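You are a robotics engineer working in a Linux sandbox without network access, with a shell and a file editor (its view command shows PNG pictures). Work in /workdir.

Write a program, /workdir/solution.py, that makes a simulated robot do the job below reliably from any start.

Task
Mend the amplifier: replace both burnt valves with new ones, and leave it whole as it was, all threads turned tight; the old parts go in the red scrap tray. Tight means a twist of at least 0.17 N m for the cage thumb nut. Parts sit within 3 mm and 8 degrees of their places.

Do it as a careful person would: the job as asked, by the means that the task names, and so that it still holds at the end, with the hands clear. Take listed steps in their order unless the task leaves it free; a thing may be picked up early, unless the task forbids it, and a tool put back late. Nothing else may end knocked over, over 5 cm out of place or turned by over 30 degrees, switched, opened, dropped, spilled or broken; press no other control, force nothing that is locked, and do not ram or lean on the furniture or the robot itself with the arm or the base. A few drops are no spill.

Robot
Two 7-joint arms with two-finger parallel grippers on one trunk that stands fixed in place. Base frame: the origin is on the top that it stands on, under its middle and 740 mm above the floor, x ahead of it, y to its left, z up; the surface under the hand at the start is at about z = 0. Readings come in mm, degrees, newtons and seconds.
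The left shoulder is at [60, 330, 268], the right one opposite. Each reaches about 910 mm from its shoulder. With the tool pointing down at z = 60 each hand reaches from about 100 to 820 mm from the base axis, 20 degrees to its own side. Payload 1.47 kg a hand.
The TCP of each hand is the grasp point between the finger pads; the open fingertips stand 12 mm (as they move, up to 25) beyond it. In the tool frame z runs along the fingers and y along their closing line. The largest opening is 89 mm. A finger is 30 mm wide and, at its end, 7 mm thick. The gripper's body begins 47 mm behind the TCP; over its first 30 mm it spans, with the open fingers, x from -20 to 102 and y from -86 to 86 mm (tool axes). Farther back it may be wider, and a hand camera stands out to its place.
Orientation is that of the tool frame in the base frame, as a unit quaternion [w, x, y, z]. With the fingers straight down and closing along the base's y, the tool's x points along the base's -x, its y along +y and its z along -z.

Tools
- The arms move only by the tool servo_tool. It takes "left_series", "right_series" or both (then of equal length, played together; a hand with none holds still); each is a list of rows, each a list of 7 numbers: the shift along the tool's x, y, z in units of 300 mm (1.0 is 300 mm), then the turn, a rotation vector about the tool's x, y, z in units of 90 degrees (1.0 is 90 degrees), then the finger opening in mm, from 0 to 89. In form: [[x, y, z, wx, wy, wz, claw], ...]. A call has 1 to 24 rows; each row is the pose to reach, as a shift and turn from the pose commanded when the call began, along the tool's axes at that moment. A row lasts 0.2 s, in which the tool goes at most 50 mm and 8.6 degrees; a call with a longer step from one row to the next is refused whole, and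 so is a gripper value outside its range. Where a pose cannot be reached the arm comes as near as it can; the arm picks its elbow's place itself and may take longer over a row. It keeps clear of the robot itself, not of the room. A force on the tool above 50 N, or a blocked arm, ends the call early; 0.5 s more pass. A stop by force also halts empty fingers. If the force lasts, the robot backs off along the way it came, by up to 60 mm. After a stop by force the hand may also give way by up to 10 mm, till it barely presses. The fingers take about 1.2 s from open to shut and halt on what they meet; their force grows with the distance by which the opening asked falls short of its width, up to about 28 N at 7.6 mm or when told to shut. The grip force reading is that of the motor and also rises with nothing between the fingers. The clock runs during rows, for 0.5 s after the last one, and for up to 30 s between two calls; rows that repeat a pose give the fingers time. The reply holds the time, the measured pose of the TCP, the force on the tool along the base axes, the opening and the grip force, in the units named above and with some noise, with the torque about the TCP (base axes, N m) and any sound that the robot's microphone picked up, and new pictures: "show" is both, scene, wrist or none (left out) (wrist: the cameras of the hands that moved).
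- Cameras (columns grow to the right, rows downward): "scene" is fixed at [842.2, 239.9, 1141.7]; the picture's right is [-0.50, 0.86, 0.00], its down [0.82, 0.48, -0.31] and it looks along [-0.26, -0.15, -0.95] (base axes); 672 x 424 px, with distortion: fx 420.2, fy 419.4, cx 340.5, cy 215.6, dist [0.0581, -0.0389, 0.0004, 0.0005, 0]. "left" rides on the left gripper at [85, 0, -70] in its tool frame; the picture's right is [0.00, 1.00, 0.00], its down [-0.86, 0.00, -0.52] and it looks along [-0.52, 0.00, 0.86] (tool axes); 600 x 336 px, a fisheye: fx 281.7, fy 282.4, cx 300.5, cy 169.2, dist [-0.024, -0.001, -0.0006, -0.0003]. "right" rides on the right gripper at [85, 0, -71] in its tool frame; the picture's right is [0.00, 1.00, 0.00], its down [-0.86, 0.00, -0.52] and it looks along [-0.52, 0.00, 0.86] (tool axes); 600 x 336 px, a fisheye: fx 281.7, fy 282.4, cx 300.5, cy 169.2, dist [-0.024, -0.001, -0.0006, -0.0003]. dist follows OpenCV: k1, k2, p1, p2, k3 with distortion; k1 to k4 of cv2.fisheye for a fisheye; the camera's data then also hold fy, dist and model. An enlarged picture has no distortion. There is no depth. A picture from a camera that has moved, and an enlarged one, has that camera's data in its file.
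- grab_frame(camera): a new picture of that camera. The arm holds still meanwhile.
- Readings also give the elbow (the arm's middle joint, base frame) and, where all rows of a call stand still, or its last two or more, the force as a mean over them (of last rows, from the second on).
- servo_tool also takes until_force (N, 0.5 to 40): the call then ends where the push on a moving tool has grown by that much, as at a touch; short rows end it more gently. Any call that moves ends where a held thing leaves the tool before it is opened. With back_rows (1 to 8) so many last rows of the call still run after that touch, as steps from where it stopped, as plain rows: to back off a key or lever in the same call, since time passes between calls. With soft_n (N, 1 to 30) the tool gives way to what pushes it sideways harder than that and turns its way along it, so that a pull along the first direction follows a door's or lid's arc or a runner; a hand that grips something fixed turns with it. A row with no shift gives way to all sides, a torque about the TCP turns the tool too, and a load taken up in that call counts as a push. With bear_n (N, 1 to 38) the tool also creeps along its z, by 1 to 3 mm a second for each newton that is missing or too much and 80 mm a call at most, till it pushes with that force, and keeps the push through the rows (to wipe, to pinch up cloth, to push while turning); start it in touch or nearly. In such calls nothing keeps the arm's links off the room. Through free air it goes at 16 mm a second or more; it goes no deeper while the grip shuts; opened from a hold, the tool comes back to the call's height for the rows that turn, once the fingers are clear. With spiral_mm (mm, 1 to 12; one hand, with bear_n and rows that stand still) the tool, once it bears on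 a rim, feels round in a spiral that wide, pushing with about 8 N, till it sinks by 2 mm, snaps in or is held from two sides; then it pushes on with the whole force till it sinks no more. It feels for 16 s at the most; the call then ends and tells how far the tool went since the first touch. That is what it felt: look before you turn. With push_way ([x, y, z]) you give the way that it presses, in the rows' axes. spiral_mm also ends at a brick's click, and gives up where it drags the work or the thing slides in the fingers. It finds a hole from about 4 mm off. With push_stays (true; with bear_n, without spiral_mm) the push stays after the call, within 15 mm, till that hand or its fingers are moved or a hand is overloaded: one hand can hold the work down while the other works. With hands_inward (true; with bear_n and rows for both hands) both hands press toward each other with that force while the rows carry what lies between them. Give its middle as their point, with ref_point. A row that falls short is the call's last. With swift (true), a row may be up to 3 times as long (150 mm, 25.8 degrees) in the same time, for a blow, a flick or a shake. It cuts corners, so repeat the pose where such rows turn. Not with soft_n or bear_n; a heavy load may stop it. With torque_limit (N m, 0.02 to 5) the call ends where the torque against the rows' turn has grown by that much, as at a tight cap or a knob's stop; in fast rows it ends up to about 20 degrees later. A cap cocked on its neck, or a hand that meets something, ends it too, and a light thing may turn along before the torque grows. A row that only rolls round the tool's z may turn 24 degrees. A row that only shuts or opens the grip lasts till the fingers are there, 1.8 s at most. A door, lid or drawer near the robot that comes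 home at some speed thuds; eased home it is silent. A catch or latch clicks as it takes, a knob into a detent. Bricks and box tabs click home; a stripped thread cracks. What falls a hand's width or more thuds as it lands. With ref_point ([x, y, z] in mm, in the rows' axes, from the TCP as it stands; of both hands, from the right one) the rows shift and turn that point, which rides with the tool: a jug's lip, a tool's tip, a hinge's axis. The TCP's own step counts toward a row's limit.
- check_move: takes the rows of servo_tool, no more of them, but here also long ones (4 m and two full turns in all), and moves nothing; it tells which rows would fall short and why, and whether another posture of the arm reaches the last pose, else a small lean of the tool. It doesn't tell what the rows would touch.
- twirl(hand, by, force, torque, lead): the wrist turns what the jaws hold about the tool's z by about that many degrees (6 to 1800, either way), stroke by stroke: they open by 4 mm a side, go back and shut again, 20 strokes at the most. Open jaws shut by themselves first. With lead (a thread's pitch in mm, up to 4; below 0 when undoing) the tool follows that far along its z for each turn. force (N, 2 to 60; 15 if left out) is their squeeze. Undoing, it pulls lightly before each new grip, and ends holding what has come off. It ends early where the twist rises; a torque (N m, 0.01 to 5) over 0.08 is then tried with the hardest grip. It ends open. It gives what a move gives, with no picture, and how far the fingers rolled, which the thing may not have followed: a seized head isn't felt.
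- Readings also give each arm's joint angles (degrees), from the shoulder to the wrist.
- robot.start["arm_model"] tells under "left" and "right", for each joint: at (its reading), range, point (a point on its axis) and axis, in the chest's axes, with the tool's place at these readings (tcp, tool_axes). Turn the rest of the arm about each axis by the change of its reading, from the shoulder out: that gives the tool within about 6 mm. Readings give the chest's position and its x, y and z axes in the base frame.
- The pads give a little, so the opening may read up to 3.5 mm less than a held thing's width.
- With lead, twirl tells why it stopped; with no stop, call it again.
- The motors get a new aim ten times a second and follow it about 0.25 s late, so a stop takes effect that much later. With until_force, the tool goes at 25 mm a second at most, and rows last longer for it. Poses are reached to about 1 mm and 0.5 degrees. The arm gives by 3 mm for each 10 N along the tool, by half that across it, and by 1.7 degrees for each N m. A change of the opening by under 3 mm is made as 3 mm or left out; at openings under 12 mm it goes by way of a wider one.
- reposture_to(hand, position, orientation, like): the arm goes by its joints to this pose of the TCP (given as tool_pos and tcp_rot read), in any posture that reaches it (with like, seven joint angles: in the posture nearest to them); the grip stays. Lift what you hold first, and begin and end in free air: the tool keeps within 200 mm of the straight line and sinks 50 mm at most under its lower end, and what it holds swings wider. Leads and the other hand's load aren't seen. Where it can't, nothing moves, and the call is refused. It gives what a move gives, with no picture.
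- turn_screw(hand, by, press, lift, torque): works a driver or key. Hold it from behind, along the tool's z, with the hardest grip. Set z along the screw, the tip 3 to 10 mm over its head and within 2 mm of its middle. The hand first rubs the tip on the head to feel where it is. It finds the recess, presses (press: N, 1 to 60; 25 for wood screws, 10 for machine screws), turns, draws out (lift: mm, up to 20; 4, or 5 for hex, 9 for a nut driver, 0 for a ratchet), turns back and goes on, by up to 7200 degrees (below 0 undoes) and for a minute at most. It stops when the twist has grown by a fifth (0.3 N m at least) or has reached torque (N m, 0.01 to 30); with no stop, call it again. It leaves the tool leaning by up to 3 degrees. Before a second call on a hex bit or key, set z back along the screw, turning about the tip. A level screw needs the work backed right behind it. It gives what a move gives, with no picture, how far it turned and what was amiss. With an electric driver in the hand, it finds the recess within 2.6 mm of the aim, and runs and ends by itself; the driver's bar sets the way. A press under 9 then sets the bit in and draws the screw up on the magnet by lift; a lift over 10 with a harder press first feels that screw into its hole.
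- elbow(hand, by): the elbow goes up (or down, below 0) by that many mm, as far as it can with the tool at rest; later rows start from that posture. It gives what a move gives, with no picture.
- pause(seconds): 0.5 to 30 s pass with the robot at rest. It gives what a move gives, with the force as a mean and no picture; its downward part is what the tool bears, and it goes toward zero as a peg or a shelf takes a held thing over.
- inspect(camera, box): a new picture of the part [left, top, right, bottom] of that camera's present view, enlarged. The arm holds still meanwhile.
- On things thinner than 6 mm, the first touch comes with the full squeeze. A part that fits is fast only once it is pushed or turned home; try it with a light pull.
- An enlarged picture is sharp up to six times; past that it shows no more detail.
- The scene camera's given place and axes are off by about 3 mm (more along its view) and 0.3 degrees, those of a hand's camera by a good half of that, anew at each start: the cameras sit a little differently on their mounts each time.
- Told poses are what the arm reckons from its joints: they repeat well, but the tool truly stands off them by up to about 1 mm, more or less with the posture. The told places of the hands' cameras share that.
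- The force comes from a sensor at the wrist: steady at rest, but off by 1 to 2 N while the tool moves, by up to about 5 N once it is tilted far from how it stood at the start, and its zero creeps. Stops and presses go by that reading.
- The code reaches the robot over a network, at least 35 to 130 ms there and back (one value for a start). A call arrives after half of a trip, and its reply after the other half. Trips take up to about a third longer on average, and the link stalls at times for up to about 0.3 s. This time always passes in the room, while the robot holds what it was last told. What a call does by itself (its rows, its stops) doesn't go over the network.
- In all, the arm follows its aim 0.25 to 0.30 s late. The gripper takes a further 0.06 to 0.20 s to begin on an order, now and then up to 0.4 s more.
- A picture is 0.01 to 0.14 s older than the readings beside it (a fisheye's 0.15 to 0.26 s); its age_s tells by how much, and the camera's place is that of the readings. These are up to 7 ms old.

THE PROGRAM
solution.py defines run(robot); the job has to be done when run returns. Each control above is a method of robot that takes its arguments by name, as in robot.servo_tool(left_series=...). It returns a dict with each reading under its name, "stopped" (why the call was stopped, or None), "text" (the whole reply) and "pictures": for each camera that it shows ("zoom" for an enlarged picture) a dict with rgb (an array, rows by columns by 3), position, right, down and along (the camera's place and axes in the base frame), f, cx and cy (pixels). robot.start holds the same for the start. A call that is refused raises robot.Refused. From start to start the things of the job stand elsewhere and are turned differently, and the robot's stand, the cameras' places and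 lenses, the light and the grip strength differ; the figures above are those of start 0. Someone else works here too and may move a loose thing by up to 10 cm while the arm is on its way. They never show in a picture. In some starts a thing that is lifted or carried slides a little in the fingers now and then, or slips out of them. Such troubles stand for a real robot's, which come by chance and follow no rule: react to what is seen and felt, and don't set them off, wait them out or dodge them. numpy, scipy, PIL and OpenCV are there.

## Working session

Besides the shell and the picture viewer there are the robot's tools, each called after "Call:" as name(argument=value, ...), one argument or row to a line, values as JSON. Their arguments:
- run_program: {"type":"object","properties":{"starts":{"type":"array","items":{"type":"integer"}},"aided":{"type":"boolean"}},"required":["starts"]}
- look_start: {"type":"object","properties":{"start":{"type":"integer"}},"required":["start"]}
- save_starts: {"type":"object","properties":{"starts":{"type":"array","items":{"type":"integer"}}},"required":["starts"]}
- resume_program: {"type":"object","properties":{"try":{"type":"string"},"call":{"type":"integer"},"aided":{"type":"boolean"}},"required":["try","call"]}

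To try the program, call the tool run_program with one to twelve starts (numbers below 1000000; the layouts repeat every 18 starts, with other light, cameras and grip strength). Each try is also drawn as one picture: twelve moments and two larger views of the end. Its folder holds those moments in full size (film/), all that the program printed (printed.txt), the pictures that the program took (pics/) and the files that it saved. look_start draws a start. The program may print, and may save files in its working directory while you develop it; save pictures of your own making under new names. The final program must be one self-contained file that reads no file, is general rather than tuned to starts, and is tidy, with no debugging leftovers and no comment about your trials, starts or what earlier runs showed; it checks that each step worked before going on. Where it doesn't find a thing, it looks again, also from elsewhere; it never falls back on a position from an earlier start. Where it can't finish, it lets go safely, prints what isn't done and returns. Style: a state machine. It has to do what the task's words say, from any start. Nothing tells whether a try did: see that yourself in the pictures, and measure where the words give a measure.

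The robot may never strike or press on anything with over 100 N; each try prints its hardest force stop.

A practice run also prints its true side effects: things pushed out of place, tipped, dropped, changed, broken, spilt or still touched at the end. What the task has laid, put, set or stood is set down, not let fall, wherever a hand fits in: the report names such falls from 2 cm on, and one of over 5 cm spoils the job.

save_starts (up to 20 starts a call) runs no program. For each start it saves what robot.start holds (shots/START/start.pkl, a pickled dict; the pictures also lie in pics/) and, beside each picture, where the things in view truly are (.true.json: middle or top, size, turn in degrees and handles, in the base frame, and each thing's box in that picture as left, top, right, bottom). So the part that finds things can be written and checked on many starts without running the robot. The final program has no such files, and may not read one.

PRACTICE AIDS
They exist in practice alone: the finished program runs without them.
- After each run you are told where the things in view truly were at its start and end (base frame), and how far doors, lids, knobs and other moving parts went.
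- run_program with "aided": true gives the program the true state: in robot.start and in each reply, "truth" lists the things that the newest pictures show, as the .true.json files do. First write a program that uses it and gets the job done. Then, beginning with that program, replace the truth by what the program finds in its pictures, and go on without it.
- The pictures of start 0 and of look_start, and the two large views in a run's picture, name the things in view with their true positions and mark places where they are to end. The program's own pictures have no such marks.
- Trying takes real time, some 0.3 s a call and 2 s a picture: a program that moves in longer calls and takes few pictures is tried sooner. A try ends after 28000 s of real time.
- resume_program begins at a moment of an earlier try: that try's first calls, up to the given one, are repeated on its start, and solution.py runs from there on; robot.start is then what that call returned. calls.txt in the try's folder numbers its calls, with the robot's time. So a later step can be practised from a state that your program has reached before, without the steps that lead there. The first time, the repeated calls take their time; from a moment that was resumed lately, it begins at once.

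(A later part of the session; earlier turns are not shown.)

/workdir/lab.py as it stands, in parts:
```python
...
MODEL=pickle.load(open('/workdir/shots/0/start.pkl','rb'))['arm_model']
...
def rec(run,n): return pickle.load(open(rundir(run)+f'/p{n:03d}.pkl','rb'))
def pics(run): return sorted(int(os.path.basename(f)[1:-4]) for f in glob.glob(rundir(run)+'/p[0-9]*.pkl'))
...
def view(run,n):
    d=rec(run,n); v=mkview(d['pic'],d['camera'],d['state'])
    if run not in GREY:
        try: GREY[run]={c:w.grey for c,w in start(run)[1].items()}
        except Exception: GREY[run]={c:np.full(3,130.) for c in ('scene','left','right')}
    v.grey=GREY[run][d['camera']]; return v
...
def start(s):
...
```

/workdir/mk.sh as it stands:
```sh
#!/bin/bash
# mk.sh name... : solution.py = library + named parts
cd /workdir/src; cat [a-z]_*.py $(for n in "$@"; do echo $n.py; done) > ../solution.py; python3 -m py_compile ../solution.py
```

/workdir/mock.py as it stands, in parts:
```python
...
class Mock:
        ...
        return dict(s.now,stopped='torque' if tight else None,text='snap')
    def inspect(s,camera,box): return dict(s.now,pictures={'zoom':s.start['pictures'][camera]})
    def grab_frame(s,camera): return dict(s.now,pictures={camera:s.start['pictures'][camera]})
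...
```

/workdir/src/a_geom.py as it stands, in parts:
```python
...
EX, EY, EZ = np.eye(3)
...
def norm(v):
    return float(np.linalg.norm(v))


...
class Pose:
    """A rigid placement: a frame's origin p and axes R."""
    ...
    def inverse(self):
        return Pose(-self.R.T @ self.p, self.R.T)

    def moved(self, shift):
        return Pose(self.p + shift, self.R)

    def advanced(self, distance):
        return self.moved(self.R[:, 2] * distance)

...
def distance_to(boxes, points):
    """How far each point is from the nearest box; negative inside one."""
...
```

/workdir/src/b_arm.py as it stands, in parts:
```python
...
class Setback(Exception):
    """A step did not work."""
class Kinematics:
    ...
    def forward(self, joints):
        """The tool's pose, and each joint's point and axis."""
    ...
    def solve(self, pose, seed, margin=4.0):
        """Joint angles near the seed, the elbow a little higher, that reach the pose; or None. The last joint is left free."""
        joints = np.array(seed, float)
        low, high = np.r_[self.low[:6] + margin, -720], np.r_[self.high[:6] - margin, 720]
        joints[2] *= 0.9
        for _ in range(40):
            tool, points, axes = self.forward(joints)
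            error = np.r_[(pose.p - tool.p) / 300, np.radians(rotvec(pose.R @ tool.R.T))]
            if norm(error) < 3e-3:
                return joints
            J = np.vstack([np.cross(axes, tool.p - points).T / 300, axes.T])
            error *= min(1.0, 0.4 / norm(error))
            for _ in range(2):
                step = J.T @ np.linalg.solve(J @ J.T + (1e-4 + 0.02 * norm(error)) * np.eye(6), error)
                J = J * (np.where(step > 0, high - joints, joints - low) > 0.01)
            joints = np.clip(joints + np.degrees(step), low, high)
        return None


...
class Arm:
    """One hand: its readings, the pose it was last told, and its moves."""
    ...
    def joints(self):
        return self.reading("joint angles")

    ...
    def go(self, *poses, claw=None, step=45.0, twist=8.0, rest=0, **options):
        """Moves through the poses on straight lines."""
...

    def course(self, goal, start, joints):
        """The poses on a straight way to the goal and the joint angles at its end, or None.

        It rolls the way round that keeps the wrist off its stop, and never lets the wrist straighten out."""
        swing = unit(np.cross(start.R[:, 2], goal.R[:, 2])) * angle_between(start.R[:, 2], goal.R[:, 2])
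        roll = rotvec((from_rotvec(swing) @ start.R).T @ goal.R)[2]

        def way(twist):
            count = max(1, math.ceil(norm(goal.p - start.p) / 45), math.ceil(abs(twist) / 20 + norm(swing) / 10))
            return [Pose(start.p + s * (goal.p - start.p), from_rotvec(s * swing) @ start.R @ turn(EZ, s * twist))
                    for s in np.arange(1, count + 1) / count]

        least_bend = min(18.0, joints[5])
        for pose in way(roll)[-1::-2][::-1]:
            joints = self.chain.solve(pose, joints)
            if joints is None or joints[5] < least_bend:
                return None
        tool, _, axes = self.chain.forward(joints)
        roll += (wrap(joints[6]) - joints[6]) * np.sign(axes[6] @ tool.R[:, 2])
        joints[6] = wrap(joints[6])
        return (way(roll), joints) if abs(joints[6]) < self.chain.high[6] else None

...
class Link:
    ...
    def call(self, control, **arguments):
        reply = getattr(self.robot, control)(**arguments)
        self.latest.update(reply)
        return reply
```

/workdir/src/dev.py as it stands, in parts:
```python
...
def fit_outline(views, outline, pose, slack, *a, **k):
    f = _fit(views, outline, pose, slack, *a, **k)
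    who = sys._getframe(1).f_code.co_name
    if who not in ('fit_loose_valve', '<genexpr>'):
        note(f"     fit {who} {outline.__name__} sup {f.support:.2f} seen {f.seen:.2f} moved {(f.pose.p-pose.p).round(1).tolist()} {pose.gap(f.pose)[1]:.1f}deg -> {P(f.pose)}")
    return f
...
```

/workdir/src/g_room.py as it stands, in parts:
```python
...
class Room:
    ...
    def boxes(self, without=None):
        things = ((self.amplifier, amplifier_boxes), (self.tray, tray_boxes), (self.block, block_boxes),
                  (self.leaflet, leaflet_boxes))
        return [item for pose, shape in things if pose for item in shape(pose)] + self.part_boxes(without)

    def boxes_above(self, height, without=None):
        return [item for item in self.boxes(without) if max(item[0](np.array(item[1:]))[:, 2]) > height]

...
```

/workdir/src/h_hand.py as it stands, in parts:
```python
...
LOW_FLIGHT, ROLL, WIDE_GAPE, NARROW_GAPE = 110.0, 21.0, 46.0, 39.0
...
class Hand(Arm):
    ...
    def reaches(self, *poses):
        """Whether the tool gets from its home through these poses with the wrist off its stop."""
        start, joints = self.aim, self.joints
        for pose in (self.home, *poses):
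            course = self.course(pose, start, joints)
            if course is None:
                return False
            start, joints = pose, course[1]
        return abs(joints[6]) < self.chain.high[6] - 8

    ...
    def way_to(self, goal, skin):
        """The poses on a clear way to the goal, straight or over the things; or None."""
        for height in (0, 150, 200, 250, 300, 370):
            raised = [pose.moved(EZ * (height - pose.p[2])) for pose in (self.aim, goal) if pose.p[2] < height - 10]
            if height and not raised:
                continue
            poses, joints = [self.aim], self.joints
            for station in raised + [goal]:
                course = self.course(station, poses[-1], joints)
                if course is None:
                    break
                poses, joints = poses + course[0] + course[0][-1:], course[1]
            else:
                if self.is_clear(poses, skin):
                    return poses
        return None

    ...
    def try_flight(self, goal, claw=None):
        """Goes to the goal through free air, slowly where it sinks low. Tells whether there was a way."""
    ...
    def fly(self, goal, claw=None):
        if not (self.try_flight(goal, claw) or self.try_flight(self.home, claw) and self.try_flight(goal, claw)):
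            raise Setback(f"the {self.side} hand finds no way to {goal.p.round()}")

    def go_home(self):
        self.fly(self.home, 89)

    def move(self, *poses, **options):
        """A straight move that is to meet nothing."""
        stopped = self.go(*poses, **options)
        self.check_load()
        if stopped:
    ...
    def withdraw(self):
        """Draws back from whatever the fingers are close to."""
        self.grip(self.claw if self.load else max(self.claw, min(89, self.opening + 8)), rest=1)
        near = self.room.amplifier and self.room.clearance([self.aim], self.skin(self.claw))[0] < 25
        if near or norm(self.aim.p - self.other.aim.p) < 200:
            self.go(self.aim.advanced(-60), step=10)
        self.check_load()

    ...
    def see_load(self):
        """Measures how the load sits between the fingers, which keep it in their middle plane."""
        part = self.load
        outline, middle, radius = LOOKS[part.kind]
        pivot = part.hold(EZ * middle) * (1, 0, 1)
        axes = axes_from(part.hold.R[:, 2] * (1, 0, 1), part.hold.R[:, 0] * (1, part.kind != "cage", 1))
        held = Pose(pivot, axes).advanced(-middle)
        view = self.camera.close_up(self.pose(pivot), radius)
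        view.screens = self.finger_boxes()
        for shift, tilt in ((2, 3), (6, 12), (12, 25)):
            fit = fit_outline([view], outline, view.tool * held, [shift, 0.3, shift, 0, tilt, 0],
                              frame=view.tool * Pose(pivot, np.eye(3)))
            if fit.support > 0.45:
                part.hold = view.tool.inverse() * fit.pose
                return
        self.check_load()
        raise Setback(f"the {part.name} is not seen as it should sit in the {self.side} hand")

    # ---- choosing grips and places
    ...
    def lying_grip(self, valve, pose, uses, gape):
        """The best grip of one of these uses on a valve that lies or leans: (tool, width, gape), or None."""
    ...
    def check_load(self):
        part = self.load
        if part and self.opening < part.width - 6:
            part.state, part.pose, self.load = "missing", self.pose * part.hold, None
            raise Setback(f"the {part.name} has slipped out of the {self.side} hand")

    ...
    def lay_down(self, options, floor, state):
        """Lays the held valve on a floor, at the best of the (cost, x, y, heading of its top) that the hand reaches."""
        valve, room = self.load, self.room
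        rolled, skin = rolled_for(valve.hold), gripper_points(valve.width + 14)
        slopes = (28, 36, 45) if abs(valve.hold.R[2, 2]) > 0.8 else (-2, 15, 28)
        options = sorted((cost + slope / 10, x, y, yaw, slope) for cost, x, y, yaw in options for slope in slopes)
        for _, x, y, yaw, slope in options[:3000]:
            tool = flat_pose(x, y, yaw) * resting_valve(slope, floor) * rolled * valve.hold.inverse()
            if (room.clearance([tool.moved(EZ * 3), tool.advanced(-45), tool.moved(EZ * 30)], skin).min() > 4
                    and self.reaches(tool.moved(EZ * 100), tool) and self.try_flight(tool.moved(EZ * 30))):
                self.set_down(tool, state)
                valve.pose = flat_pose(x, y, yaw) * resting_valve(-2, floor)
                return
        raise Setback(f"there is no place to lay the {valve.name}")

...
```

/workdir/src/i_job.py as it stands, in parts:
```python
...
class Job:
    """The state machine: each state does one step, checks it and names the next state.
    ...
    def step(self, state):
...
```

```bash
cd /workdir && python3 - <<'EOF'
p='src/b_arm.py'; s=open(p).read()
s=s.replace('''    def course(self, goal, start, joints):
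        """The poses on a straight way to the goal and the joint angles at its end, or None.

        It rolls the way round that keeps the wrist off its stop, and never lets the wrist straighten out."""''','''    def forearm_gap(self, joints, boxes):
        """How near the middle line of forearm and wrist comes to these boxes."""
        points = self.chain.forward(joints)[1]
        return distance_to(boxes, np.linspace(points[3], points[4], 8)).min()

    def course(self, goal, start, joints, boxes):
        """The poses on a straight way to the goal and the joint angles at its end, or None.

        It rolls the way round that keeps the wrist off its stop, never lets the wrist straighten out, and keeps the
        forearm off the boxes."""''')
s=s.replace("""        least_bend = min(18.0, joints[5])
""","""        least_bend, least_gap = min(18.0, joints[5]), min(95.0, self.forearm_gap(joints, boxes) - 3)
""")
s=s.replace("if joints is None or joints[5] < least_bend:","if joints is None or joints[5] < least_bend or self.forearm_gap(joints, boxes) < least_gap:")
open(p,'w').write(s)
p='src/h_hand.py'; s=open(p).read()
s=s.replace("""        start, joints = self.aim, self.joints
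        for pose in (self.home, *poses):
            course = self.course(pose, start, joints)
""","""        start, joints, tall = self.aim, self.joints, self.room.boxes_above(LOW_FLIGHT - 5)
        for pose in (self.home, *poses):
            course = self.course(pose, start, joints, tall)
""")
s=s.replace("""        for height in (0, 150, 200, 250, 300, 370):
""","""        tall = self.room.boxes_above(LOW_FLIGHT - 5)
        for height in (0, 150, 200, 250, 300, 370):
""")
s=s.replace("course = self.course(station, poses[-1], joints)","course = self.course(station, poses[-1], joints, tall)")
s=s.replace("""            self.go(self.aim.advanced(-60), step=10)
""","""            back = self.aim.advanced(-60)
            free = self.course(back, self.aim, self.joints, self.room.boxes_above(LOW_FLIGHT - 5))
            self.go(back if free else self.aim.moved(EZ * 60), step=10)
""")
s=s.replace("""and self.reaches(tool.moved(EZ * 100), tool) and self.try_flight(tool.moved(EZ * 30))):""","""and self.reaches(tool.moved(EZ * 100), tool, tool.advanced(-45))
                    and self.try_flight(tool.moved(EZ * 30))):""")
s=s.replace("""        for shift, tilt in ((2, 3), (6, 12), (12, 25)):
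            fit = fit_outline([view], outline, view.tool * held, [shift, 0.3, shift, 0, tilt, 0],
                              frame=view.tool * Pose(pivot, np.eye(3)))
            if fit.support > 0.45:
                part.hold = view.tool.inverse() * fit.pose
                return
        self.check_load()
        raise Setback(f"the {part.name} is not seen as it should sit in the {self.side} hand")
""","""        merits = {}
        for shift, tilt in ((2, 3), (6, 12), (12, 25)):
            if max(merits, default=0) < 0.58:
                fit = fit_outline([view], outline, view.tool * held, [shift, 1.5, shift, 0, tilt, 0],
                                  frame=view.tool * Pose(pivot, np.eye(3)))
                merits[fit.support - norm(fit.pose(EZ * middle) - view.tool(pivot)) / 150] = fit.pose
        self.check_load()
        if max(merits) < 0.42:
            raise Setback(f"the {part.name} is not seen as it should sit in the {self.side} hand")
        part.hold = view.tool.inverse() * merits[max(merits)]
""")
open(p,'w').write(s)
EOF
cat > src/e10.py <<'EOF'


MAX_SETBACKS = 4
EOF
(python3 mock.py 0 1 2 3 4 5 6 7 8 9 10 11 12 13 14 15 16 17 > m_a.txt 2>&1 &) ; python3 mock.py 18 19 20 21 22 23 24 25 26 27 28 29 30 31 32 33 34 35 | grep -v mended | cut -c1-150; sleep 8; grep -v mended m_a.txt | cut -c1-150; ./mk.sh dev e10
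```

```text
18 OK sim 520s calls 231 cpu 10s fetch_part[686, 234] fetch_part[506, 426] fetch_part[446, 462] report []
19 OK sim 529s calls 240 cpu 7s roll_away fetch_part[506, 258] fetch_part[434, 114] fetch_part[458, 330] report []
20 OK sim 517s calls 232 cpu 7s roll_away fetch_part[422, 30] fetch_part[386, 186] fetch_part[422, 294] report []
21 OK sim 496s calls 224 cpu 5s fetch_part[626, 162] fetch_part[374, -30] fetch_part[362, -114] report []
22 OK sim 515s calls 231 cpu 6s roll_away fetch_part[302, 246] fetch_part[650, 222] fetch_part[458, 294] report []
23 OK sim 514s calls 232 cpu 7s roll_away fetch_part[422, 138] fetch_part[434, 282] fetch_part[422, 354] report []
24 OK sim 486s calls 216 cpu 7s fetch_part[434, 6] fetch_part[422, 162] fetch_part[434, 270] report []
25 OK sim 527s calls 242 cpu 7s roll_away fetch_part[614, 222] fetch_part[422, 6] fetch_part[386, -54] report []
26 OK sim 499s calls 222 cpu 7s fetch_part[314, 330] fetch_part[614, 102] fetch_part[614, 174] report []
27 OK sim 501s calls 222 cpu 7s fetch_part[374, -126] fetch_part[446, 354] fetch_part[506, 402] report []
28 OK sim 531s calls 241 cpu 7s roll_away fetch_part[326, -174] fetch_part[386, 162] fetch_part[398, 234] report []
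29 OK sim 485s calls 215 cpu 6s fetch_part[350, 330] fetch_part[614, 138] fetch_part[614, 210] report []
30 OK sim 551s calls 253 cpu 8s roll_away set_aside fetch_part[338, -186] fetch_part[458, 378] fetch_part[662, 342] report []
31 OK sim 553s calls 254 cpu 9s roll_away set_aside fetch_part[410, 42] fetch_part[422, 198] fetch_part[446, 282] report []
32 OK sim 547s calls 250 cpu 7s roll_away roll_away fetch_part[470, 66] fetch_part[434, -90] fetch_part[470, 210] report []
33 OK sim 502s calls 225 cpu 7s fetch_part[482, 90] fetch_part[518, 222] fetch_part[434, -30] report []
34 OK sim 535s calls 249 cpu 7s roll_away roll_away fetch_part[434, 6] fetch_part[386, 150] fetch_part[662, 246] report []
35 OK sim 570s calls 260 cpu 9s roll_away roll_away roll_away fetch_part[494, 150] fetch_part[458, 306] fetch_part[506, 366] report []
find_again: the left hand finds no way to [420. 380. 360.]
[('missing', array([ 475., -107.,   15.]), array([-0.94,  0.34, -0.03])), ('loose', array([666., -52.,  15.]), array([-0.16,  0.99, -0.03]))] [ 622. -
0 FAIL sim 253s calls 107 cpu 29s fetch_lying<9s> set_aside<14s> find_again []
1 OK sim 523s calls 240 cpu 6s roll_away fetch_part[506, 258] fetch_part[434, 114] fetch_part[458, 330] report []
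2 OK sim 513s calls 232 cpu 7s roll_away fetch_part[422, 30] fetch_part[386, 186] fetch_part[422, 294] report []
3 OK sim 498s calls 224 cpu 7s fetch_part[614, 174] fetch_part[386, -54] fetch_part[458, 306] report [(116, 'right', array([ 500., -206.,   93.])), (1
4 OK sim 515s calls 231 cpu 7s roll_away fetch_part[302, 246] fetch_part[650, 234] fetch_part[458, 294] report []
5 OK sim 517s calls 232 cpu 7s roll_away fetch_part[422, 138] fetch_part[434, 282] fetch_part[422, 354] report []
6 OK sim 486s calls 216 cpu 6s fetch_part[434, 6] fetch_part[422, 162] fetch_part[434, 270] report []
7 OK sim 521s calls 240 cpu 6s roll_away fetch_part[410, -42] fetch_part[638, 198] fetch_part[578, 246] report []
8 OK sim 499s calls 222 cpu 7s fetch_part[326, 330] fetch_part[602, 186] fetch_part[602, 90] report []
9 OK sim 514s calls 231 cpu 7s roll_away fetch_part[362, -162] fetch_part[446, 354] fetch_part[506, 402] report []
10 OK sim 529s calls 241 cpu 7s roll_away fetch_part[326, -162] fetch_part[386, 162] fetch_part[398, 234] report []
11 OK sim 488s calls 215 cpu 6s fetch_part[638, 198] fetch_part[422, 330] fetch_part[614, 54] report []
12 OK sim 538s calls 240 cpu 7s roll_away fetch_part[338, -162] fetch_part[446, 378] fetch_part[662, 342] report []
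13 OK sim 551s calls 254 cpu 9s roll_away set_aside fetch_part[410, 42] fetch_part[422, 198] fetch_part[446, 282] report []
14 OK sim 539s calls 249 cpu 6s roll_away roll_away fetch_part[458, 42] fetch_part[470, 186] fetch_part[434, -102] report []
15 OK sim 502s calls 226 cpu 7s fetch_part[482, 90] fetch_part[518, 222] fetch_part[434, -30] report []
```

```bash
cd /workdir && cat > m4.py <<'EOF'
import mock, sys
from mock import *
n=int(sys.argv[1]); np.random.seed(n); mock.FLIP=1 if n<18 else -1; robot=Mock(n); mock.JOB=job=Job(robot); state='survey'
while state!=sys.argv[2]:
    state=job.step(state)
room=job.room; valve=job.part; self=job.right
print('leaf',room.leaflet.p,room.leaflet.yaw,'valve',valve.pose.p,valve.pose.R[:,2], self.joints, self.aim.p)
of=Arm.forearm_gap
def fg(s,j,b):
    r=of(s,j,b)
    if r<100: print('gap',r,s.chain.forward(j)[1][[3,4]].round().tolist(), j.round())
    return r
Arm.forearm_gap=fg
g=self.lying_grip(valve,valve.pose,('passing',),46)
print(g and (g[0].p,g[0].R[:,2],g[0].yaw))
EOF
python3 m4.py 0 fetch_lying | head -12; python3 m4.py 3 fetch_lying | head; grep -v mended m_a.txt | grep "^3 \|^16\|^17"
```

```text
leaf [264. 144.   0.] 79.0 valve [ 510. -165.   16.] [ 0.2921936  0.9557222 -0.0348995] [-135.45421822  -99.68347721   44.21225466   71.96373274  118.87886658
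  128.26114498 -157.45531155] [ 670.48099342 -166.34542045  191.28525489]
gap 99.36734956320288 [[283.0, -135.0, 245.0], [523.0, -197.0, 494.0]] [-132. -102.   39.   93.  106.  140. -128.]
gap 12.985282960360228 [[212.0, -78.0, 222.0], [418.0, -215.0, 471.0]] [-114. -106.   47.  121.   81.  134.    1.]
gap 99.36734956320288 [[283.0, -135.0, 245.0], [523.0, -197.0, 494.0]] [-132. -102.   39.   93.  106.  140. -128.]
gap 13.306616780463475 [[213.0, -79.0, 222.0], [418.0, -217.0, 471.0]] [-114. -106.   47.  121.   80.  134.    1.]
gap 99.36734956320288 [[283.0, -135.0, 245.0], [523.0, -197.0, 494.0]] [-132. -102.   39.   93.  106.  140. -128.]
gap 12.700227977479358 [[211.0, -78.0, 222.0], [418.0, -214.0, 471.0]] [-113. -106.   47.  121.   81.  134.    1.]
gap 99.36734956320288 [[283.0, -135.0, 245.0], [523.0, -197.0, 494.0]] [-132. -102.   39.   93.  106.  140. -128.]
gap 13.89875614372946 [[214.0, -79.0, 221.0], [418.0, -215.0, 472.0]] [-114. -106.   46.  121.   81.  135.    1.]
gap 99.36734956320288 [[283.0, -135.0, 245.0], [523.0, -197.0, 494.0]] [-132. -102.   39.   93.  106.  140. -128.]
gap 14.291836140900745 [[214.0, -80.0, 221.0], [418.0, -217.0, 473.0]] [-114. -106.   46.  121.   80.  135.    0.]
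leaf [216. -12.   0.] 85.0 valve [ 518. -187.   16.] [ 0.98966482 -0.13908832 -0.0348995 ] [ 41.10372008  24.16942261   4.06360006  91.1094797   -1.83253685
  64.76669631 -31.39820592] [479.26022857  81.10678022 191.        ]
(array([ 500.08706956, -189.84142518,   35.12382584]), array([ 0.00514024,  0.27762379, -0.96067612]), 172.0)
3 OK sim 498s calls 224 cpu 7s fetch_part[614, 174] fetch_part[386, -54] fetch_part[458, 306] report [(116, 'right', array([ 500., -206.,   93.])), (116, 'right', array([ 500., -206.,   93.]))]
16 OK sim 568s calls 262 cpu 9s roll_away roll_away set_aside fetch_part[434, 18] fetch_part[374, 162] fetch_part[662, 234] report []
17 OK sim 546s calls 250 cpu 7s roll_away roll_away fetch_part[494, 138] fetch_part[506, 294] fetch_part[518, 366] report []
```

```bash
cd /workdir && cat > t16.py <<'EOF'
from lab import *
for run in sorted(os.listdir('runs')):
    if not os.path.exists(f'runs/{run}/start.pkl'): continue
    s=pickle.load(open(f'runs/{run}/start.pkl','rb'))
    out=f"{run} start R {np.round(s['right_joint angles'][:4]).tolist()} L {np.round(s['left_joint angles'][:4]).tolist()}"
    for h in ('right','left'):
        E=np.array([rec(run,n)['state'][h+'_elbow'] for n in pics(run)]); J=np.array([rec(run,n)['state'][h+'_joint angles'] for n in pics(run)])
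        k=E[:,2].argmin(); out+=f"\n     {h} min elbow {E[k].round().tolist()} j {J[k,:4].round().tolist()} first {J[0,:4].round().tolist()} last {J[-1,:4].round().tolist()}"
    print(out)
for n in range(36):
    s=pickle.load(open(f'shots/{n}/start.pkl','rb')); print(n,np.round(s['right_joint angles']).astype(int).tolist(),np.round(s['right_elbow']).astype(int).tolist(),np.round(s['left_joint angles']).astype(int).tolist(),np.round(s['left_elbow']).astype(int).tolist())
EOF
python3 t16.py
```

```text
011_start22 start R [50.0, -16.0, -11.0, 106.0] L [66.0, -25.0, -25.0, 106.0]
     right min elbow [259.0, -209.0, 453.0] j [42.0, 45.0, -53.0, 78.0] first [28.0, 27.0, -25.0, 70.0] last [56.0, 32.0, -59.0, 93.0]
     left min elbow [146.0, 251.0, 542.0] j [53.0, 13.0, -24.0, 82.0] first [66.0, -25.0, -25.0, 106.0] last [56.0, 7.0, -29.0, 112.0]
011_start30 start R [-64.0, -33.0, 46.0, 115.0] L [-46.0, -33.0, 32.0, 123.0]
     right min elbow [261.0, -348.0, 487.0] j [-18.0, 36.0, 55.0, 92.0] first [-26.0, 27.0, 61.0, 82.0] last [2.0, 29.0, 31.0, 91.0]
     left min elbow [-4.0, 224.0, 539.0] j [-46.0, -33.0, 32.0, 123.0] first [-46.0, -33.0, 32.0, 123.0] last [-14.0, 6.0, 31.0, 113.0]
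012_start38 start R [54.0, -19.0, -16.0, 118.0] L [67.0, -39.0, -27.0, 120.0]
     right min elbow [165.0, -272.0, 540.0] j [44.0, 15.0, -36.0, 104.0] first [35.0, 2.0, -27.0, 101.0] last [44.0, 15.0, -36.0, 104.0]
     left min elbow [183.0, 235.0, 522.0] j [48.0, 22.0, -31.0, 72.0] first [67.0, -39.0, -27.0, 120.0] last [57.0, 14.0, -40.0, 105.0]
012_start42 start R [57.0, -24.0, -19.0, 107.0] L [63.0, -36.0, -23.0, 110.0]
     right min elbow [175.0, -216.0, 518.0] j [60.0, 26.0, -58.0, 98.0] first [39.0, 15.0, -32.0, 87.0] last [60.0, 26.0, -58.0, 98.0]
     left min elbow [211.0, 221.0, 500.0] j [44.0, 29.0, -28.0, 61.0] first [63.0, -36.0, -23.0, 110.0] last [57.0, 20.0, -40.0, 98.0]
012_start43 start R [49.0, -15.0, -11.0, 109.0] L [48.0, -30.0, -32.0, 121.0]
     right min elbow [235.0, -227.0, 486.0] j [42.0, 36.0, -52.0, 91.0] first [32.0, 5.0, -21.0, 98.0] last [43.0, -7.0, -24.0, 134.0]
     left min elbow [162.0, 270.0, 541.0] j [36.0, 13.0, -13.0, 82.0] first [48.0, -30.0, -32.0, 121.0] last [32.0, 3.0, -7.0, 116.0]
012_start46 start R [56.0, -20.0, -18.0, 116.0] L [71.0, -40.0, -39.0, 120.0]
     right min elbow [231.0, -211.0, 480.0] j [47.0, 39.0, -60.0, 93.0] first [36.0, 5.0, -33.0, 98.0] last [45.0, -6.0, -44.0, 131.0]
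     left min elbow [41.0, 489.0, 519.0] j [71.0, -40.0, -39.0, 120.0] first [71.0, -40.0, -39.0, 120.0] last [62.0, 8.0, -41.0, 112.0]
012_start49 start R [58.0, -24.0, -20.0, 114.0] L [88.0, -39.0, -44.0, 106.0]
     right min elbow [238.0, -182.0, 455.0] j [51.0, 46.0, -61.0, 83.0] first [38.0, 28.0, -30.0, 70.0] last [68.0, 38.0, -63.0, 92.0]
     left min elbow [137.0, 140.0, 484.0] j [82.0, 41.0, -79.0, 99.0] first [88.0, -39.0, -44.0, 106.0] last [82.0, 41.0, -79.0, 99.0]
012_start50 start R [55.0, -18.0, -16.0, 108.0] L [54.0, -33.0, -19.0, 116.0]
     right min elbow [238.0, -250.0, 493.0] j [37.0, 35.0, -56.0, 96.0] first [31.0, 13.0, -34.0, 90.0] last [37.0, 34.0, -56.0, 96.0]
     left min elbow [208.0, 161.0, 463.0] j [60.0, 43.0, -56.0, 76.0] first [54.0, -33.0, -19.0, 116.0] last [60.0, 43.0, -56.0, 76.0]
012_start52 start R [58.0, -22.0, -20.0, 116.0] L [62.0, -24.0, -23.0, 104.0]
     right min elbow [209.0, -183.0, 480.0] j [56.0, 38.0, -52.0, 89.0] first [39.0, 16.0, -32.0, 85.0] last [56.0, 38.0, -52.0, 89.0]
     left min elbow [222.0, 214.0, 489.0] j [44.0, 33.0, -32.0, 56.0] first [62.0, -24.0, -23.0, 104.0] last [62.0, 22.0, -46.0, 98.0]
012_start53 start R [80.0, -67.0, -37.0, 126.0] L [50.0, -36.0, -17.0, 125.0]
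     right min elbow [328.0, -329.0, 397.0] j [170.0, -60.0, -117.0, 60.0] first [174.0, -43.0, -122.0, 58.0] last [170.0, -60.0, -117.0, 60.0]
     left min elbow [277.0, 254.0, 457.0] j [24.0, 41.0, -22.0, 41.0] first [50.0, -36.0, -17.0, 125.0] last [42.0, 32.0, -43.0, 84.0]
013_start3 start R [58.0, -20.0, -19.0, 109.0] L [63.0, -26.0, -23.0, 111.0]
     right min elbow [336.0, -315.0, 377.0] j [8.0, 59.0, -25.0, 45.0] first [22.0, 11.0, -23.0, 78.0] last [12.0, -22.0, -16.0, 116.0]
     left min elbow [228.0, 243.0, 498.0] j [33.0, 30.0, -20.0, 94.0] first [63.0, -26.0, -23.0, 111.0] last [38.0, 19.0, -2.0, 95.0]
015_start71 start R [78.0, -43.0, -51.0, 113.0] L [94.0, -44.0, -48.0, 103.0]
     right min elbow [342.0, -310.0, 360.0] j [175.0, -66.0, -124.0, 58.0] first [51.0, 18.0, -61.0, 78.0] last [175.0, -66.0, -124.0, 58.0]
     left min elbow [260.0, 303.0, 487.0] j [18.0, 35.0, -46.0, 77.0] first [41.0, -29.0, -36.0, 116.0] last [120.0, 30.0, -142.0, 116.0]
016_start67 start R [53.0, -18.0, -15.0, 115.0] L [67.0, -30.0, -26.0, 107.0]
     right min elbow [336.0, -256.0, 352.0] j [22.0, 66.0, -41.0, 44.0] first [19.0, 11.0, -19.0, 78.0] last [46.0, -31.0, -39.0, 116.0]
     left min elbow [217.0, 341.0, 520.0] j [6.0, 23.0, -32.0, 64.0] first [17.0, -24.0, -19.0, 117.0] last [12.0, 4.0, -22.0, 112.0]
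016_start70 start R [58.0, -20.0, -19.0, 104.0] L [45.0, -25.0, -11.0, 109.0]
     right min elbow [278.0, -194.0, 418.0] j [39.0, 52.0, -39.0, 72.0] first [26.0, 12.0, -28.0, 78.0] last [27.0, 2.0, -24.0, 115.0]
     left min elbow [207.0, 371.0, 523.0] j [-15.0, 21.0, -1.0, 64.0] first [0.0, -22.0, -6.0, 117.0] last [55.0, 13.0, -32.0, 100.0]
0 [-99, -63, 51, 111, 48, 112, 132] [138, -92, 429] [69, -53, -36, 126, -28, 100, -140] [13, 535, 479]
1 [48, -14, -10, 100, -2, 94, -142] [52, -352, 565] [65, -43, -26, 122, -17, 97, -136] [12, 489, 515]
2 [44, -12, -6, 100, -1, 93, -142] [55, -342, 565] [67, -32, -26, 110, -14, 99, -137] [36, 446, 541]
3 [58, -20, -19, 109, -6, 90, -140] [47, -385, 560] [63, -26, -23, 111, -10, 93, -139] [40, 413, 553]
4 [56, -18, -18, 102, -5, 96, -141] [50, -374, 562] [50, -33, -17, 125, -9, 87, -144] [-3, 430, 541]
5 [49, -16, -11, 106, -3, 89, -142] [47, -360, 564] [55, -32, -20, 124, -11, 87, -141] [9, 435, 542]
6 [50, -17, -12, 112, -3, 84, -141] [44, -365, 563] [68, -28, -26, 108, -12, 97, -137] [46, 427, 549]
7 [44, -12, -6, 94, -1, 97, -142] [57, -340, 566] [73, -41, -39, 119, -25, 94, -140] [45, 496, 515]
8 [25, 11, 3, 83, -1, 86, -152] [155, -282, 546] [69, -32, -28, 115, -14, 94, -136] [42, 446, 542]
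9 [78, -43, -52, 113, -33, 96, -148] [64, -512, 503] [85, -45, -39, 105, -28, 110, -136] [76, 510, 504]
10 [58, -22, -19, 105, -7, 96, -141] [42, -392, 559] [45, -26, -12, 110, -5, 95, -146] [11, 394, 555]
11 [60, -21, -21, 102, -7, 98, -140] [48, -389, 559] [77, -39, -40, 110, -24, 100, -140] [59, 485, 522]
12 [108, -36, -80, 91, -36, 95, -154] [160, -471, 511] [69, -44, -28, 126, -19, 94, -134] [21, 499, 510]
13 [50, -16, -11, 115, -3, 81, -141] [47, -361, 564] [67, -38, -26, 115, -16, 100, -136] [25, 472, 527]
14 [58, -22, -20, 113, -7, 88, -140] [43, -392, 559] [63, -36, -25, 125, -14, 88, -138] [19, 458, 533]
15 [44, -13, -5, 110, -1, 84, -141] [51, -345, 565] [70, -41, -37, 119, -24, 95, -142] [35, 491, 517]
16 [60, -20, -21, 100, -7, 98, -140] [51, -384, 561] [67, -38, -26, 115, -16, 99, -136] [26, 469, 529]
17 [75, -64, -36, 127, -34, 108, -134] [27, -573, 437] [65, -42, -48, 116, -30, 94, -158] [23, 500, 509]
18 [86, -50, -52, 112, -38, 101, -142] [87, -538, 480] [69, -45, -25, 114, -18, 108, -135] [17, 501, 508]
19 [37, -5, 4, 90, 0, 95, -139] [80, -310, 564] [54, -30, -18, 108, -9, 101, -143] [12, 425, 546]
20 [61, -24, -22, 114, -9, 88, -139] [42, -403, 556] [68, -31, -26, 110, -13, 98, -137] [39, 443, 543]
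21 [58, -19, -19, 105, -6, 93, -140] [48, -381, 561] [83, -44, -45, 120, -30, 95, -134] [75, 512, 503]
22 [50, -16, -11, 106, -3, 90, -141] [48, -360, 564] [66, -25, -25, 106, -10, 97, -138] [48, 412, 554]
23 [49, -15, -10, 111, -3, 84, -141] [50, -356, 564] [52, -30, -17, 119, -8, 90, -143] [10, 419, 548]
24 [58, -21, -19, 102, -7, 98, -141] [43, -389, 559] [64, -32, -24, 113, -12, 96, -139] [29, 440, 543]
25 [48, -14, -10, 100, -2, 94, -142] [53, -351, 565] [74, -31, -31, 111, -15, 96, -134] [56, 444, 543]
26 [59, -20, -20, 102, -7, 97, -140] [49, -384, 561] [68, -38, -27, 119, -16, 96, -136] [28, 471, 528]
27 [70, -60, -35, 127, -31, 105, -138] [10, -560, 450] [50, -38, -17, 122, -10, 94, -145] [-20, 448, 529]
28 [47, -14, -9, 97, -2, 97, -142] [52, -351, 565] [54, -26, -18, 109, -8, 97, -142] [23, 409, 553]
29 [43, -14, -5, 103, -1, 91, -142] [49, -347, 565] [54, -25, -18, 106, -7, 98, -143] [27, 403, 555]
30 [-64, -33, 46, 115, 23, 90, 157] [36, -197, 533] [-46, -33, 32, 123, 17, 85, 161] [-4, 224, 539]
31 [56, -19, -18, 117, -6, 82, -140] [46, -380, 561] [82, -45, -45, 122, -30, 92, -135] [73, 513, 502]
32 [59, -23, -20, 116, -8, 86, -140] [40, -399, 557] [87, -36, -49, 116, -26, 90, -135] [91, 478, 524]
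33 [48, -14, -10, 103, -2, 91, -141] [52, -353, 565] [52, -31, -28, 122, -14, 86, -151] [10, 434, 542]
34 [61, -22, -22, 107, -8, 94, -140] [46, -395, 558] [68, -35, -27, 117, -15, 95, -136] [34, 460, 535]
35 [72, -60, -35, 126, -31, 106, -138] [15, -561, 450] [51, -37, -18, 125, -10, 90, -144] [-12, 444, 533]
```

```bash
cd /workdir && python3 - <<'EOF'
from lab import *
print(MODEL['right']['range'],MODEL['left']['range'])
for run in ('015_start71','016_start70'):
  for n in pics(run):
    s=rec(run,n)['state']; c=rec(run,n)['camera']
    if c!='scene': print(n,c[0],np.round(s[c+'_tool_pos']).astype(int).tolist(),np.round(s[c+'_joint angles']).astype(int).tolist(),np.round(s[c+'_elbow']).astype(int).tolist())
EOF
```

```text
[[-175.0, 175.0], [-116.0, 118.0], [-175.0, 175.0], [-3.0, 181.0], [-175.0, 175.0], [-95.0, 178.0], [-175.0, 175.0]] [[-175.0, 175.0], [-116.0, 118.0], [-175.0, 175.0], [-3.0, 181.0], [-175.0, 175.0], [-95.0, 178.0], [-175.0, 175.0]]
3 r [580, -302, 387] [51, 18, -61, 78, 16, 94, 82] [168, -269, 539]
6 l [560, 164, 386] [38, 13, -24, 76, 5, 92, 105] [161, 278, 543]
8 l [599, 484, 386] [10, 24, -38, 64, 15, 97, 66] [220, 335, 519]
12 r [622, -91, 311] [167, -46, -110, 62, -42, 97, -57] [287, -332, 460]
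14 r [642, -168, 156] [161, -39, -133, 87, -29, 67, 103] [272, -363, 474]
16 r [614, -90, 157] [155, -56, -105, 86, -55, 80, -56] [309, -389, 420]
18 r [648, -186, 192] [146, -55, -103, 82, -53, 84, -67] [294, -423, 427]
20 r [578, -134, 169] [142, -49, -101, 99, -49, 75, -41] [271, -428, 454]
22 r [562, -96, 169] [158, -31, -123, 101, -29, 64, 91] [239, -356, 504]
24 r [690, -87, 169] [173, -62, -114, 56, -54, 88, -52] [334, -317, 384]
26 r [638, -63, 163] [162, -37, -127, 97, -41, 49, 97] [266, -353, 482]
28 r [589, -146, 105] [149, -43, -119, 102, -43, 61, 44] [271, -402, 466]
38 r [558, -139, 168] [138, -50, -97, 104, -52, 76, -39] [265, -445, 450]
40 r [542, -100, 168] [152, -29, -118, 106, -28, 63, 92] [227, -365, 512]
42 r [551, -120, 90] [138, -50, -105, 116, -62, 57, -30] [268, -446, 446]
54 r [580, -302, 387] [132, -20, -114, 78, -18, 94, 105] [175, -387, 537]
57 l [560, 163, 386] [28, 12, -12, 77, 2, 92, 107] [162, 287, 544]
59 l [599, 484, 386] [1, 22, -24, 64, 9, 96, 69] [212, 349, 523]
63 r [621, -93, 310] [170, -40, -122, 63, -33, 92, -61] [272, -322, 476]
65 r [626, -123, 182] [158, -42, -121, 85, -37, 73, -68] [278, -368, 467]
67 r [630, -131, 183] [163, -38, -130, 86, -30, 71, 107] [269, -353, 479]
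69 r [592, -124, 169] [145, -57, -97, 94, -57, 82, -79] [294, -429, 423]
71 r [555, -109, 169] [148, -36, -111, 104, -37, 67, 45] [244, -388, 495]
73 r [588, -141, 105] [150, -43, -119, 102, -43, 62, 46] [272, -399, 465]
81 r [571, -128, 168] [141, -57, -94, 99, -57, 81, -77] [285, -444, 426]
83 r [534, -113, 168] [143, -34, -107, 109, -36, 65, 46] [231, -397, 502]
85 r [550, -110, 91] [140, -51, -105, 115, -64, 58, -26] [273, -442, 443]
95 r [500, -157, 267] [102, -28, -88, 117, 16, 64, 101] [140, -453, 527]
98 l [511, -65, 326] [34, 11, -9, 101, 58, 65, -120] [153, 277, 546]
100 l [511, -65, 326] [41, 11, -17, 101, 59, 66, 0] [150, 271, 546]
102 l [511, -64, 325] [43, 12, -19, 101, 59, 66, 119] [150, 269, 545]
113 l [507, -104, 292] [38, 15, -8, 102, 62, 58, -108] [163, 259, 538]
115 l [655, 466, 238] [18, 35, -46, 77, 25, 78, -14] [260, 303, 487]
124 r [674, -95, 104] [161, -55, -120, 85, -57, 62, 49] [317, -370, 413]
134 r [674, -100, 160] [150, -58, -104, 89, -66, 65, -38] [307, -414, 411]
136 r [658, -62, 160] [161, -45, -121, 91, -49, 55, 100] [289, -363, 455]
138 r [699, -68, 88] [175, -66, -124, 58, -50, 76, 128] [342, -310, 360]
3 r [581, -303, 386] [26, 12, -28, 78, 5, 92, 90] [164, -306, 546]
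6 l [560, 164, 386] [7, 12, 14, 76, -3, 92, 110] [170, 304, 544]
8 l [600, 484, 387] [-15, 21, -1, 64, 0, 96, 74] [207, 371, 523]
12 r [570, -194, 309] [44, 11, -32, 92, 6, 79, -89] [152, -281, 547]
14 r [590, -266, 156] [56, 27, -56, 107, 26, 60, 68] [185, -223, 516]
16 r [573, -185, 156] [39, 18, -25, 109, 9, 56, -92] [179, -263, 533]
18 r [593, -285, 191] [30, 16, -28, 105, 8, 61, -102] [180, -289, 537]
20 r [632, -207, 169] [35, 28, -28, 93, 14, 63, -81] [220, -248, 505]
22 r [623, -167, 169] [56, 36, -52, 92, 30, 67, 54] [204, -189, 488]
24 r [544, -342, 169] [38, 8, -41, 119, 7, 54, -77] [146, -306, 552]
26 r [543, -301, 169] [58, 12, -57, 119, 12, 55, 63] [144, -279, 549]
28 r [626, -187, 108] [42, 33, -33, 98, 21, 55, -6] [226, -220, 489]
38 r [654, -205, 167] [27, 30, -19, 88, 10, 64, -78] [238, -260, 496]
40 r [644, -164, 168] [47, 36, -41, 86, 25, 67, 57] [224, -205, 483]
42 r [633, -184, 105] [38, 34, -30, 96, 20, 55, -5] [234, -225, 486]
52 r [660, -203, 168] [23, 31, -15, 85, 8, 64, -77] [245, -265, 492]
54 r [652, -163, 168] [43, 36, -37, 84, 23, 68, 59] [234, -212, 479]
56 r [662, -174, 90] [39, 52, -39, 72, 29, 75, 84] [278, -194, 418]
66 r [498, -154, 270] [44, 3, -41, 114, 44, 78, 81] [122, -318, 559]
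69 l [509, -64, 322] [13, 11, 15, 102, 53, 62, -120] [160, 293, 546]
71 l [510, -64, 322] [17, 11, 10, 102, 54, 62, 0] [159, 289, 546]
73 l [509, -65, 322] [22, 11, 5, 102, 55, 63, 120] [157, 286, 546]
84 l [502, -103, 288] [16, 15, 17, 102, 54, 54, -72] [175, 280, 538]
86 l [534, 383, 238] [-1, 1, -5, 114, 0, 65, 0] [119, 336, 560]
94 r [581, -314, 103] [39, 24, -40, 114, 20, 49, 77] [203, -259, 519]
104 r [543, -365, 168] [16, 7, -21, 119, 3, 54, -75] [147, -325, 553]
106 r [545, -324, 168] [31, 8, -31, 119, 5, 54, 69] [145, -310, 553]
108 r [556, -351, 90] [31, 22, -39, 117, 28, 52, 153] [206, -282, 523]
118 r [498, -156, 274] [27, 2, -24, 115, 44, 78, 82] [120, -324, 559]
121 l [508, -65, 327] [47, 12, -22, 100, 58, 67, -120] [148, 266, 545]
123 l [508, -65, 327] [48, 12, -25, 100, 58, 68, -1] [148, 264, 545]
125 l [508, -65, 327] [55, 13, -32, 100, 60, 69, 119] [145, 258, 544]
```

```bash
cd /workdir && python3 - <<'EOF'
p='src/b_arm.py'; s=open(p).read()
s=s.replace('''        """Joint angles near the seed, the elbow a little higher, that reach the pose; or None. The last joint is left free."""''','''        """Joint angles near the seed that reach the pose, or None. The last joint is left free."""''')
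s=s.replace("        joints[2] *= 0.9\n","")
open(p,'w').write(s)
p='src/h_hand.py'; s=open(p).read()
s=s.replace('''    def go_home(self):
        self.fly(self.home, 89)
''','''    def go_home(self):
        """Goes out of the way, and raises an elbow that has sunk to one side."""
        self.fly(self.home, 89)
        if abs(self.joints[2]) > 35:
            self.link.call("elbow", hand=self.side, by=200)
            self.aim = self.pose
''')
open(p,'w').write(s)
p='mock.py'; s=open(p).read()
s=s.replace("    def inspect(s,camera,box)","""    def elbow(s,hand,by):
        s.now[hand+'_joint angles']=list(s.chain[hand].solve(s.aim[hand],[10,-20,-10,110,0,90,0])); s.t+=2; return dict(s.now)
    def inspect(s,camera,box)""")
open(p,'w').write(s)
EOF
cat > mocks.sh <<'EOF'
#!/bin/bash
cd /workdir; python3 mock.py $(seq 0 17) > m_a.txt 2>&1 & 
cd /workdir; python3 mock.py $(seq 18 35) > m_b.txt 2>&1; wait
cat m_a.txt m_b.txt | grep -v "is mended" | grep -v "OK.*report \[\]$" | cut -c1-250; echo "ok: $(cat m_a.txt m_b.txt | grep -c 'OK.*report \[\]$')"; grep -h "set_aside\|<" m_a.txt m_b.txt | cut -c1-90
EOF
chmod +x mocks.sh; ./mocks.sh
cat > src/e11.py <<'EOF'


STOP_AT = ('measure',)
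EOF
./mk.sh dev e11
```

```text
3 OK sim 502s calls 223 cpu 6s fetch_part[614, 174] fetch_part[386, -54] fetch_part[458, 306] report [(118, 'right', array([ 501., -188.,   43.])), (118, 'right', array([ 501., -188.,   38.]))]
park: there is no room on the table for the cage
[] [ 640. -228.    0.] 100.0
9 FAIL sim 164s calls 60 cpu 9s  park []
ok: 34
13 OK sim 555s calls 254 cpu 9s roll_away set_aside fetch_part[410, 42] fetch_part[422, 19
16 OK sim 572s calls 262 cpu 10s roll_away roll_away set_aside fetch_part[434, 18] fetch_p
30 OK sim 553s calls 253 cpu 8s roll_away set_aside fetch_part[338, -186] fetch_part[458, 
31 OK sim 559s calls 254 cpu 10s roll_away set_aside fetch_part[410, 42] fetch_part[422, 1
33 OK sim 550s calls 250 cpu 8s set_aside fetch_part[482, 90] fetch_part[518, 222] fetch_p
```

Call:
run_program(
  starts=[0,53],
  aided=true,
)

```text
start 0: the program ran to its end; ended at 13 s after 10 calls; force stops 0; side effects: none; picture: runs/017_start0/film.png
truly, at the start (base frame, mm): amplifier chassis middle [532.0, 168.0, 77.0], turned 88.0 degrees; valve cage middle [525.0, 169.0, 96.0], turned 88.0 degrees; new valve middle [510.0, -165.0, 16.0], turned -17.0 degrees; new valve middle [666.0, -52.0, 15.0], turned 9.0 degrees; cage thumb nut middle [523.0, 101.0, 149.0], turned 88.0 degrees; cage thumb nut middle [527.0, 237.0, 149.0], turned 88.0 degrees; burnt valve middle [524.0, 143.0, 84.0], turned 88.0 degrees; burnt valve middle [526.0, 195.0, 84.0], turned 88.0 degrees; red scrap tray top [653.0, 496.0, 3.0], turned 113.0 degrees; amplifier leaflet middle [263.0, 140.0, 133.0], turned 81.0 degrees; green band t-shirt middle [461.0, -444.0, 46.0], its own corners (two of the hem, then the upper outer ends) [[363.0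, -401.0, 2.0], [395.0, -420.0, 1.0], [365.0, -484.0, 30.0], [365.0, -469.0, 4.0]], the middle of its top edge [520.0, -465.0, 79.0], 13% lying open; orange jack plug middle [364.0, 546.0, 16.0], turned 0.0 degrees; blue jack plug middle [324.0, 546.0, 16.0], turned 178.0 degrees; orange jack plug middle [398.0, 546.0, 16.0], turned 1.0 degrees; blue jack plug middle [290.0, 546.0, 16.0], turned 1.0 degrees; pink jack plug middle [250.0, 546.0, 16.0], turned 178.0 degrees
truly, at the end (base frame, mm): amplifier chassis middle [532.0, 168.0, 77.0], turned 88.0 degrees; valve cage middle [525.0, 169.0, 96.0], turned 88.0 degrees; new valve middle [510.0, -165.0, 16.0], turned -17.0 degrees; new valve middle [666.0, -52.0, 15.0], turned 9.0 degrees; cage thumb nut middle [523.0, 101.0, 149.0], turned 88.0 degrees; cage thumb nut middle [527.0, 237.0, 149.0], turned 88.0 degrees; burnt valve middle [524.0, 143.0, 84.0], turned 88.0 degrees; burnt valve middle [526.0, 195.0, 84.0], turned 88.0 degrees; red scrap tray top [653.0, 496.0, 3.0], turned 113.0 degrees; green band t-shirt middle [461.0, -444.0, 46.0], its own corners (two of the hem, then the upper outer ends) [[363.0, -401.0, 2.0], [395.0, -420.0, 1.0], [365.0, -484.0, 30.0], [365.0, -469.0, 4.0]], the middle of its top edge [520.0, -465.0, 79.0], 13% lying open; red scrap tray middle [653.0, 496.0, 15.0], turned 113.0 degrees; orange jack plug middle [398.0, 546.0, 16.0], turned 1.0 degrees; orange jack plug middle [364.0, 546.0, 16.0], turned 0.0 degrees
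stopping at measure

start 53: the program ran to its end; ended at 16 s after 10 calls; force stops 0; side effects: none; picture: runs/017_start53/film.png
truly, at the start (base frame, mm): amplifier chassis middle [658.0, 166.0, 77.0], turned 92.0 degrees; valve cage middle [651.0, 166.0, 96.0], turned 92.0 degrees; new valve middle [578.0, -137.0, 15.0], turned -7.0 degrees; new valve middle [690.0, -87.0, 15.0], turned -8.0 degrees; cage thumb nut middle [653.0, 98.0, 149.0], turned 92.0 degrees; cage thumb nut middle [649.0, 234.0, 149.0], turned 92.0 degrees; burnt valve middle [652.0, 140.0, 84.0], turned 92.0 degrees; burnt valve middle [650.0, 192.0, 84.0], turned 92.0 degrees; red scrap tray top [674.0, 464.0, 3.0], turned 98.0 degrees; amplifier leaflet middle [278.0, 229.0, 133.0], turned 96.0 degrees; green band t-shirt middle [461.0, -444.0, 46.0], its own corners (two of the hem, then the upper outer ends) [[363.0, -401.0, 2.0], [395.0, -420.0, 1.0], [365.0, -484.0, 30.0], [365.0, -469.0, 4.0]], the middle of its top edge [520.0, -465.0, 79.0], 13% lying open
truly, at the end (base frame, mm): amplifier chassis middle [658.0, 166.0, 77.0], turned 92.0 degrees; valve cage middle [651.0, 166.0, 96.0], turned 92.0 degrees; new valve middle [578.0, -137.0, 15.0], turned -7.0 degrees; new valve middle [690.0, -87.0, 15.0], turned -8.0 degrees; cage thumb nut middle [653.0, 98.0, 149.0], turned 92.0 degrees; cage thumb nut middle [649.0, 234.0, 149.0], turned 92.0 degrees; burnt valve middle [652.0, 140.0, 84.0], turned 92.0 degrees; burnt valve middle [650.0, 192.0, 84.0], turned 92.0 degrees; red scrap tray top [674.0, 464.0, 3.0], turned 98.0 degrees; green band t-shirt middle [461.0, -444.0, 46.0], its own corners (two of the hem, then the upper outer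 ends) [[363.0, -401.0, 2.0], [395.0, -420.0, 1.0], [365.0, -484.0, 30.0], [365.0, -469.0, 4.0]], the middle of its top edge [520.0, -465.0, 79.0], 13% lying open; red scrap tray middle [674.0, 464.0, 15.0], turned 98.0 degrees; orange jack plug middle [398.0, 546.0, 16.0], turned 1.0 degrees; orange jack plug middle [364.0, 546.0, 16.0], turned 0.0 degrees
stopping at measure
```

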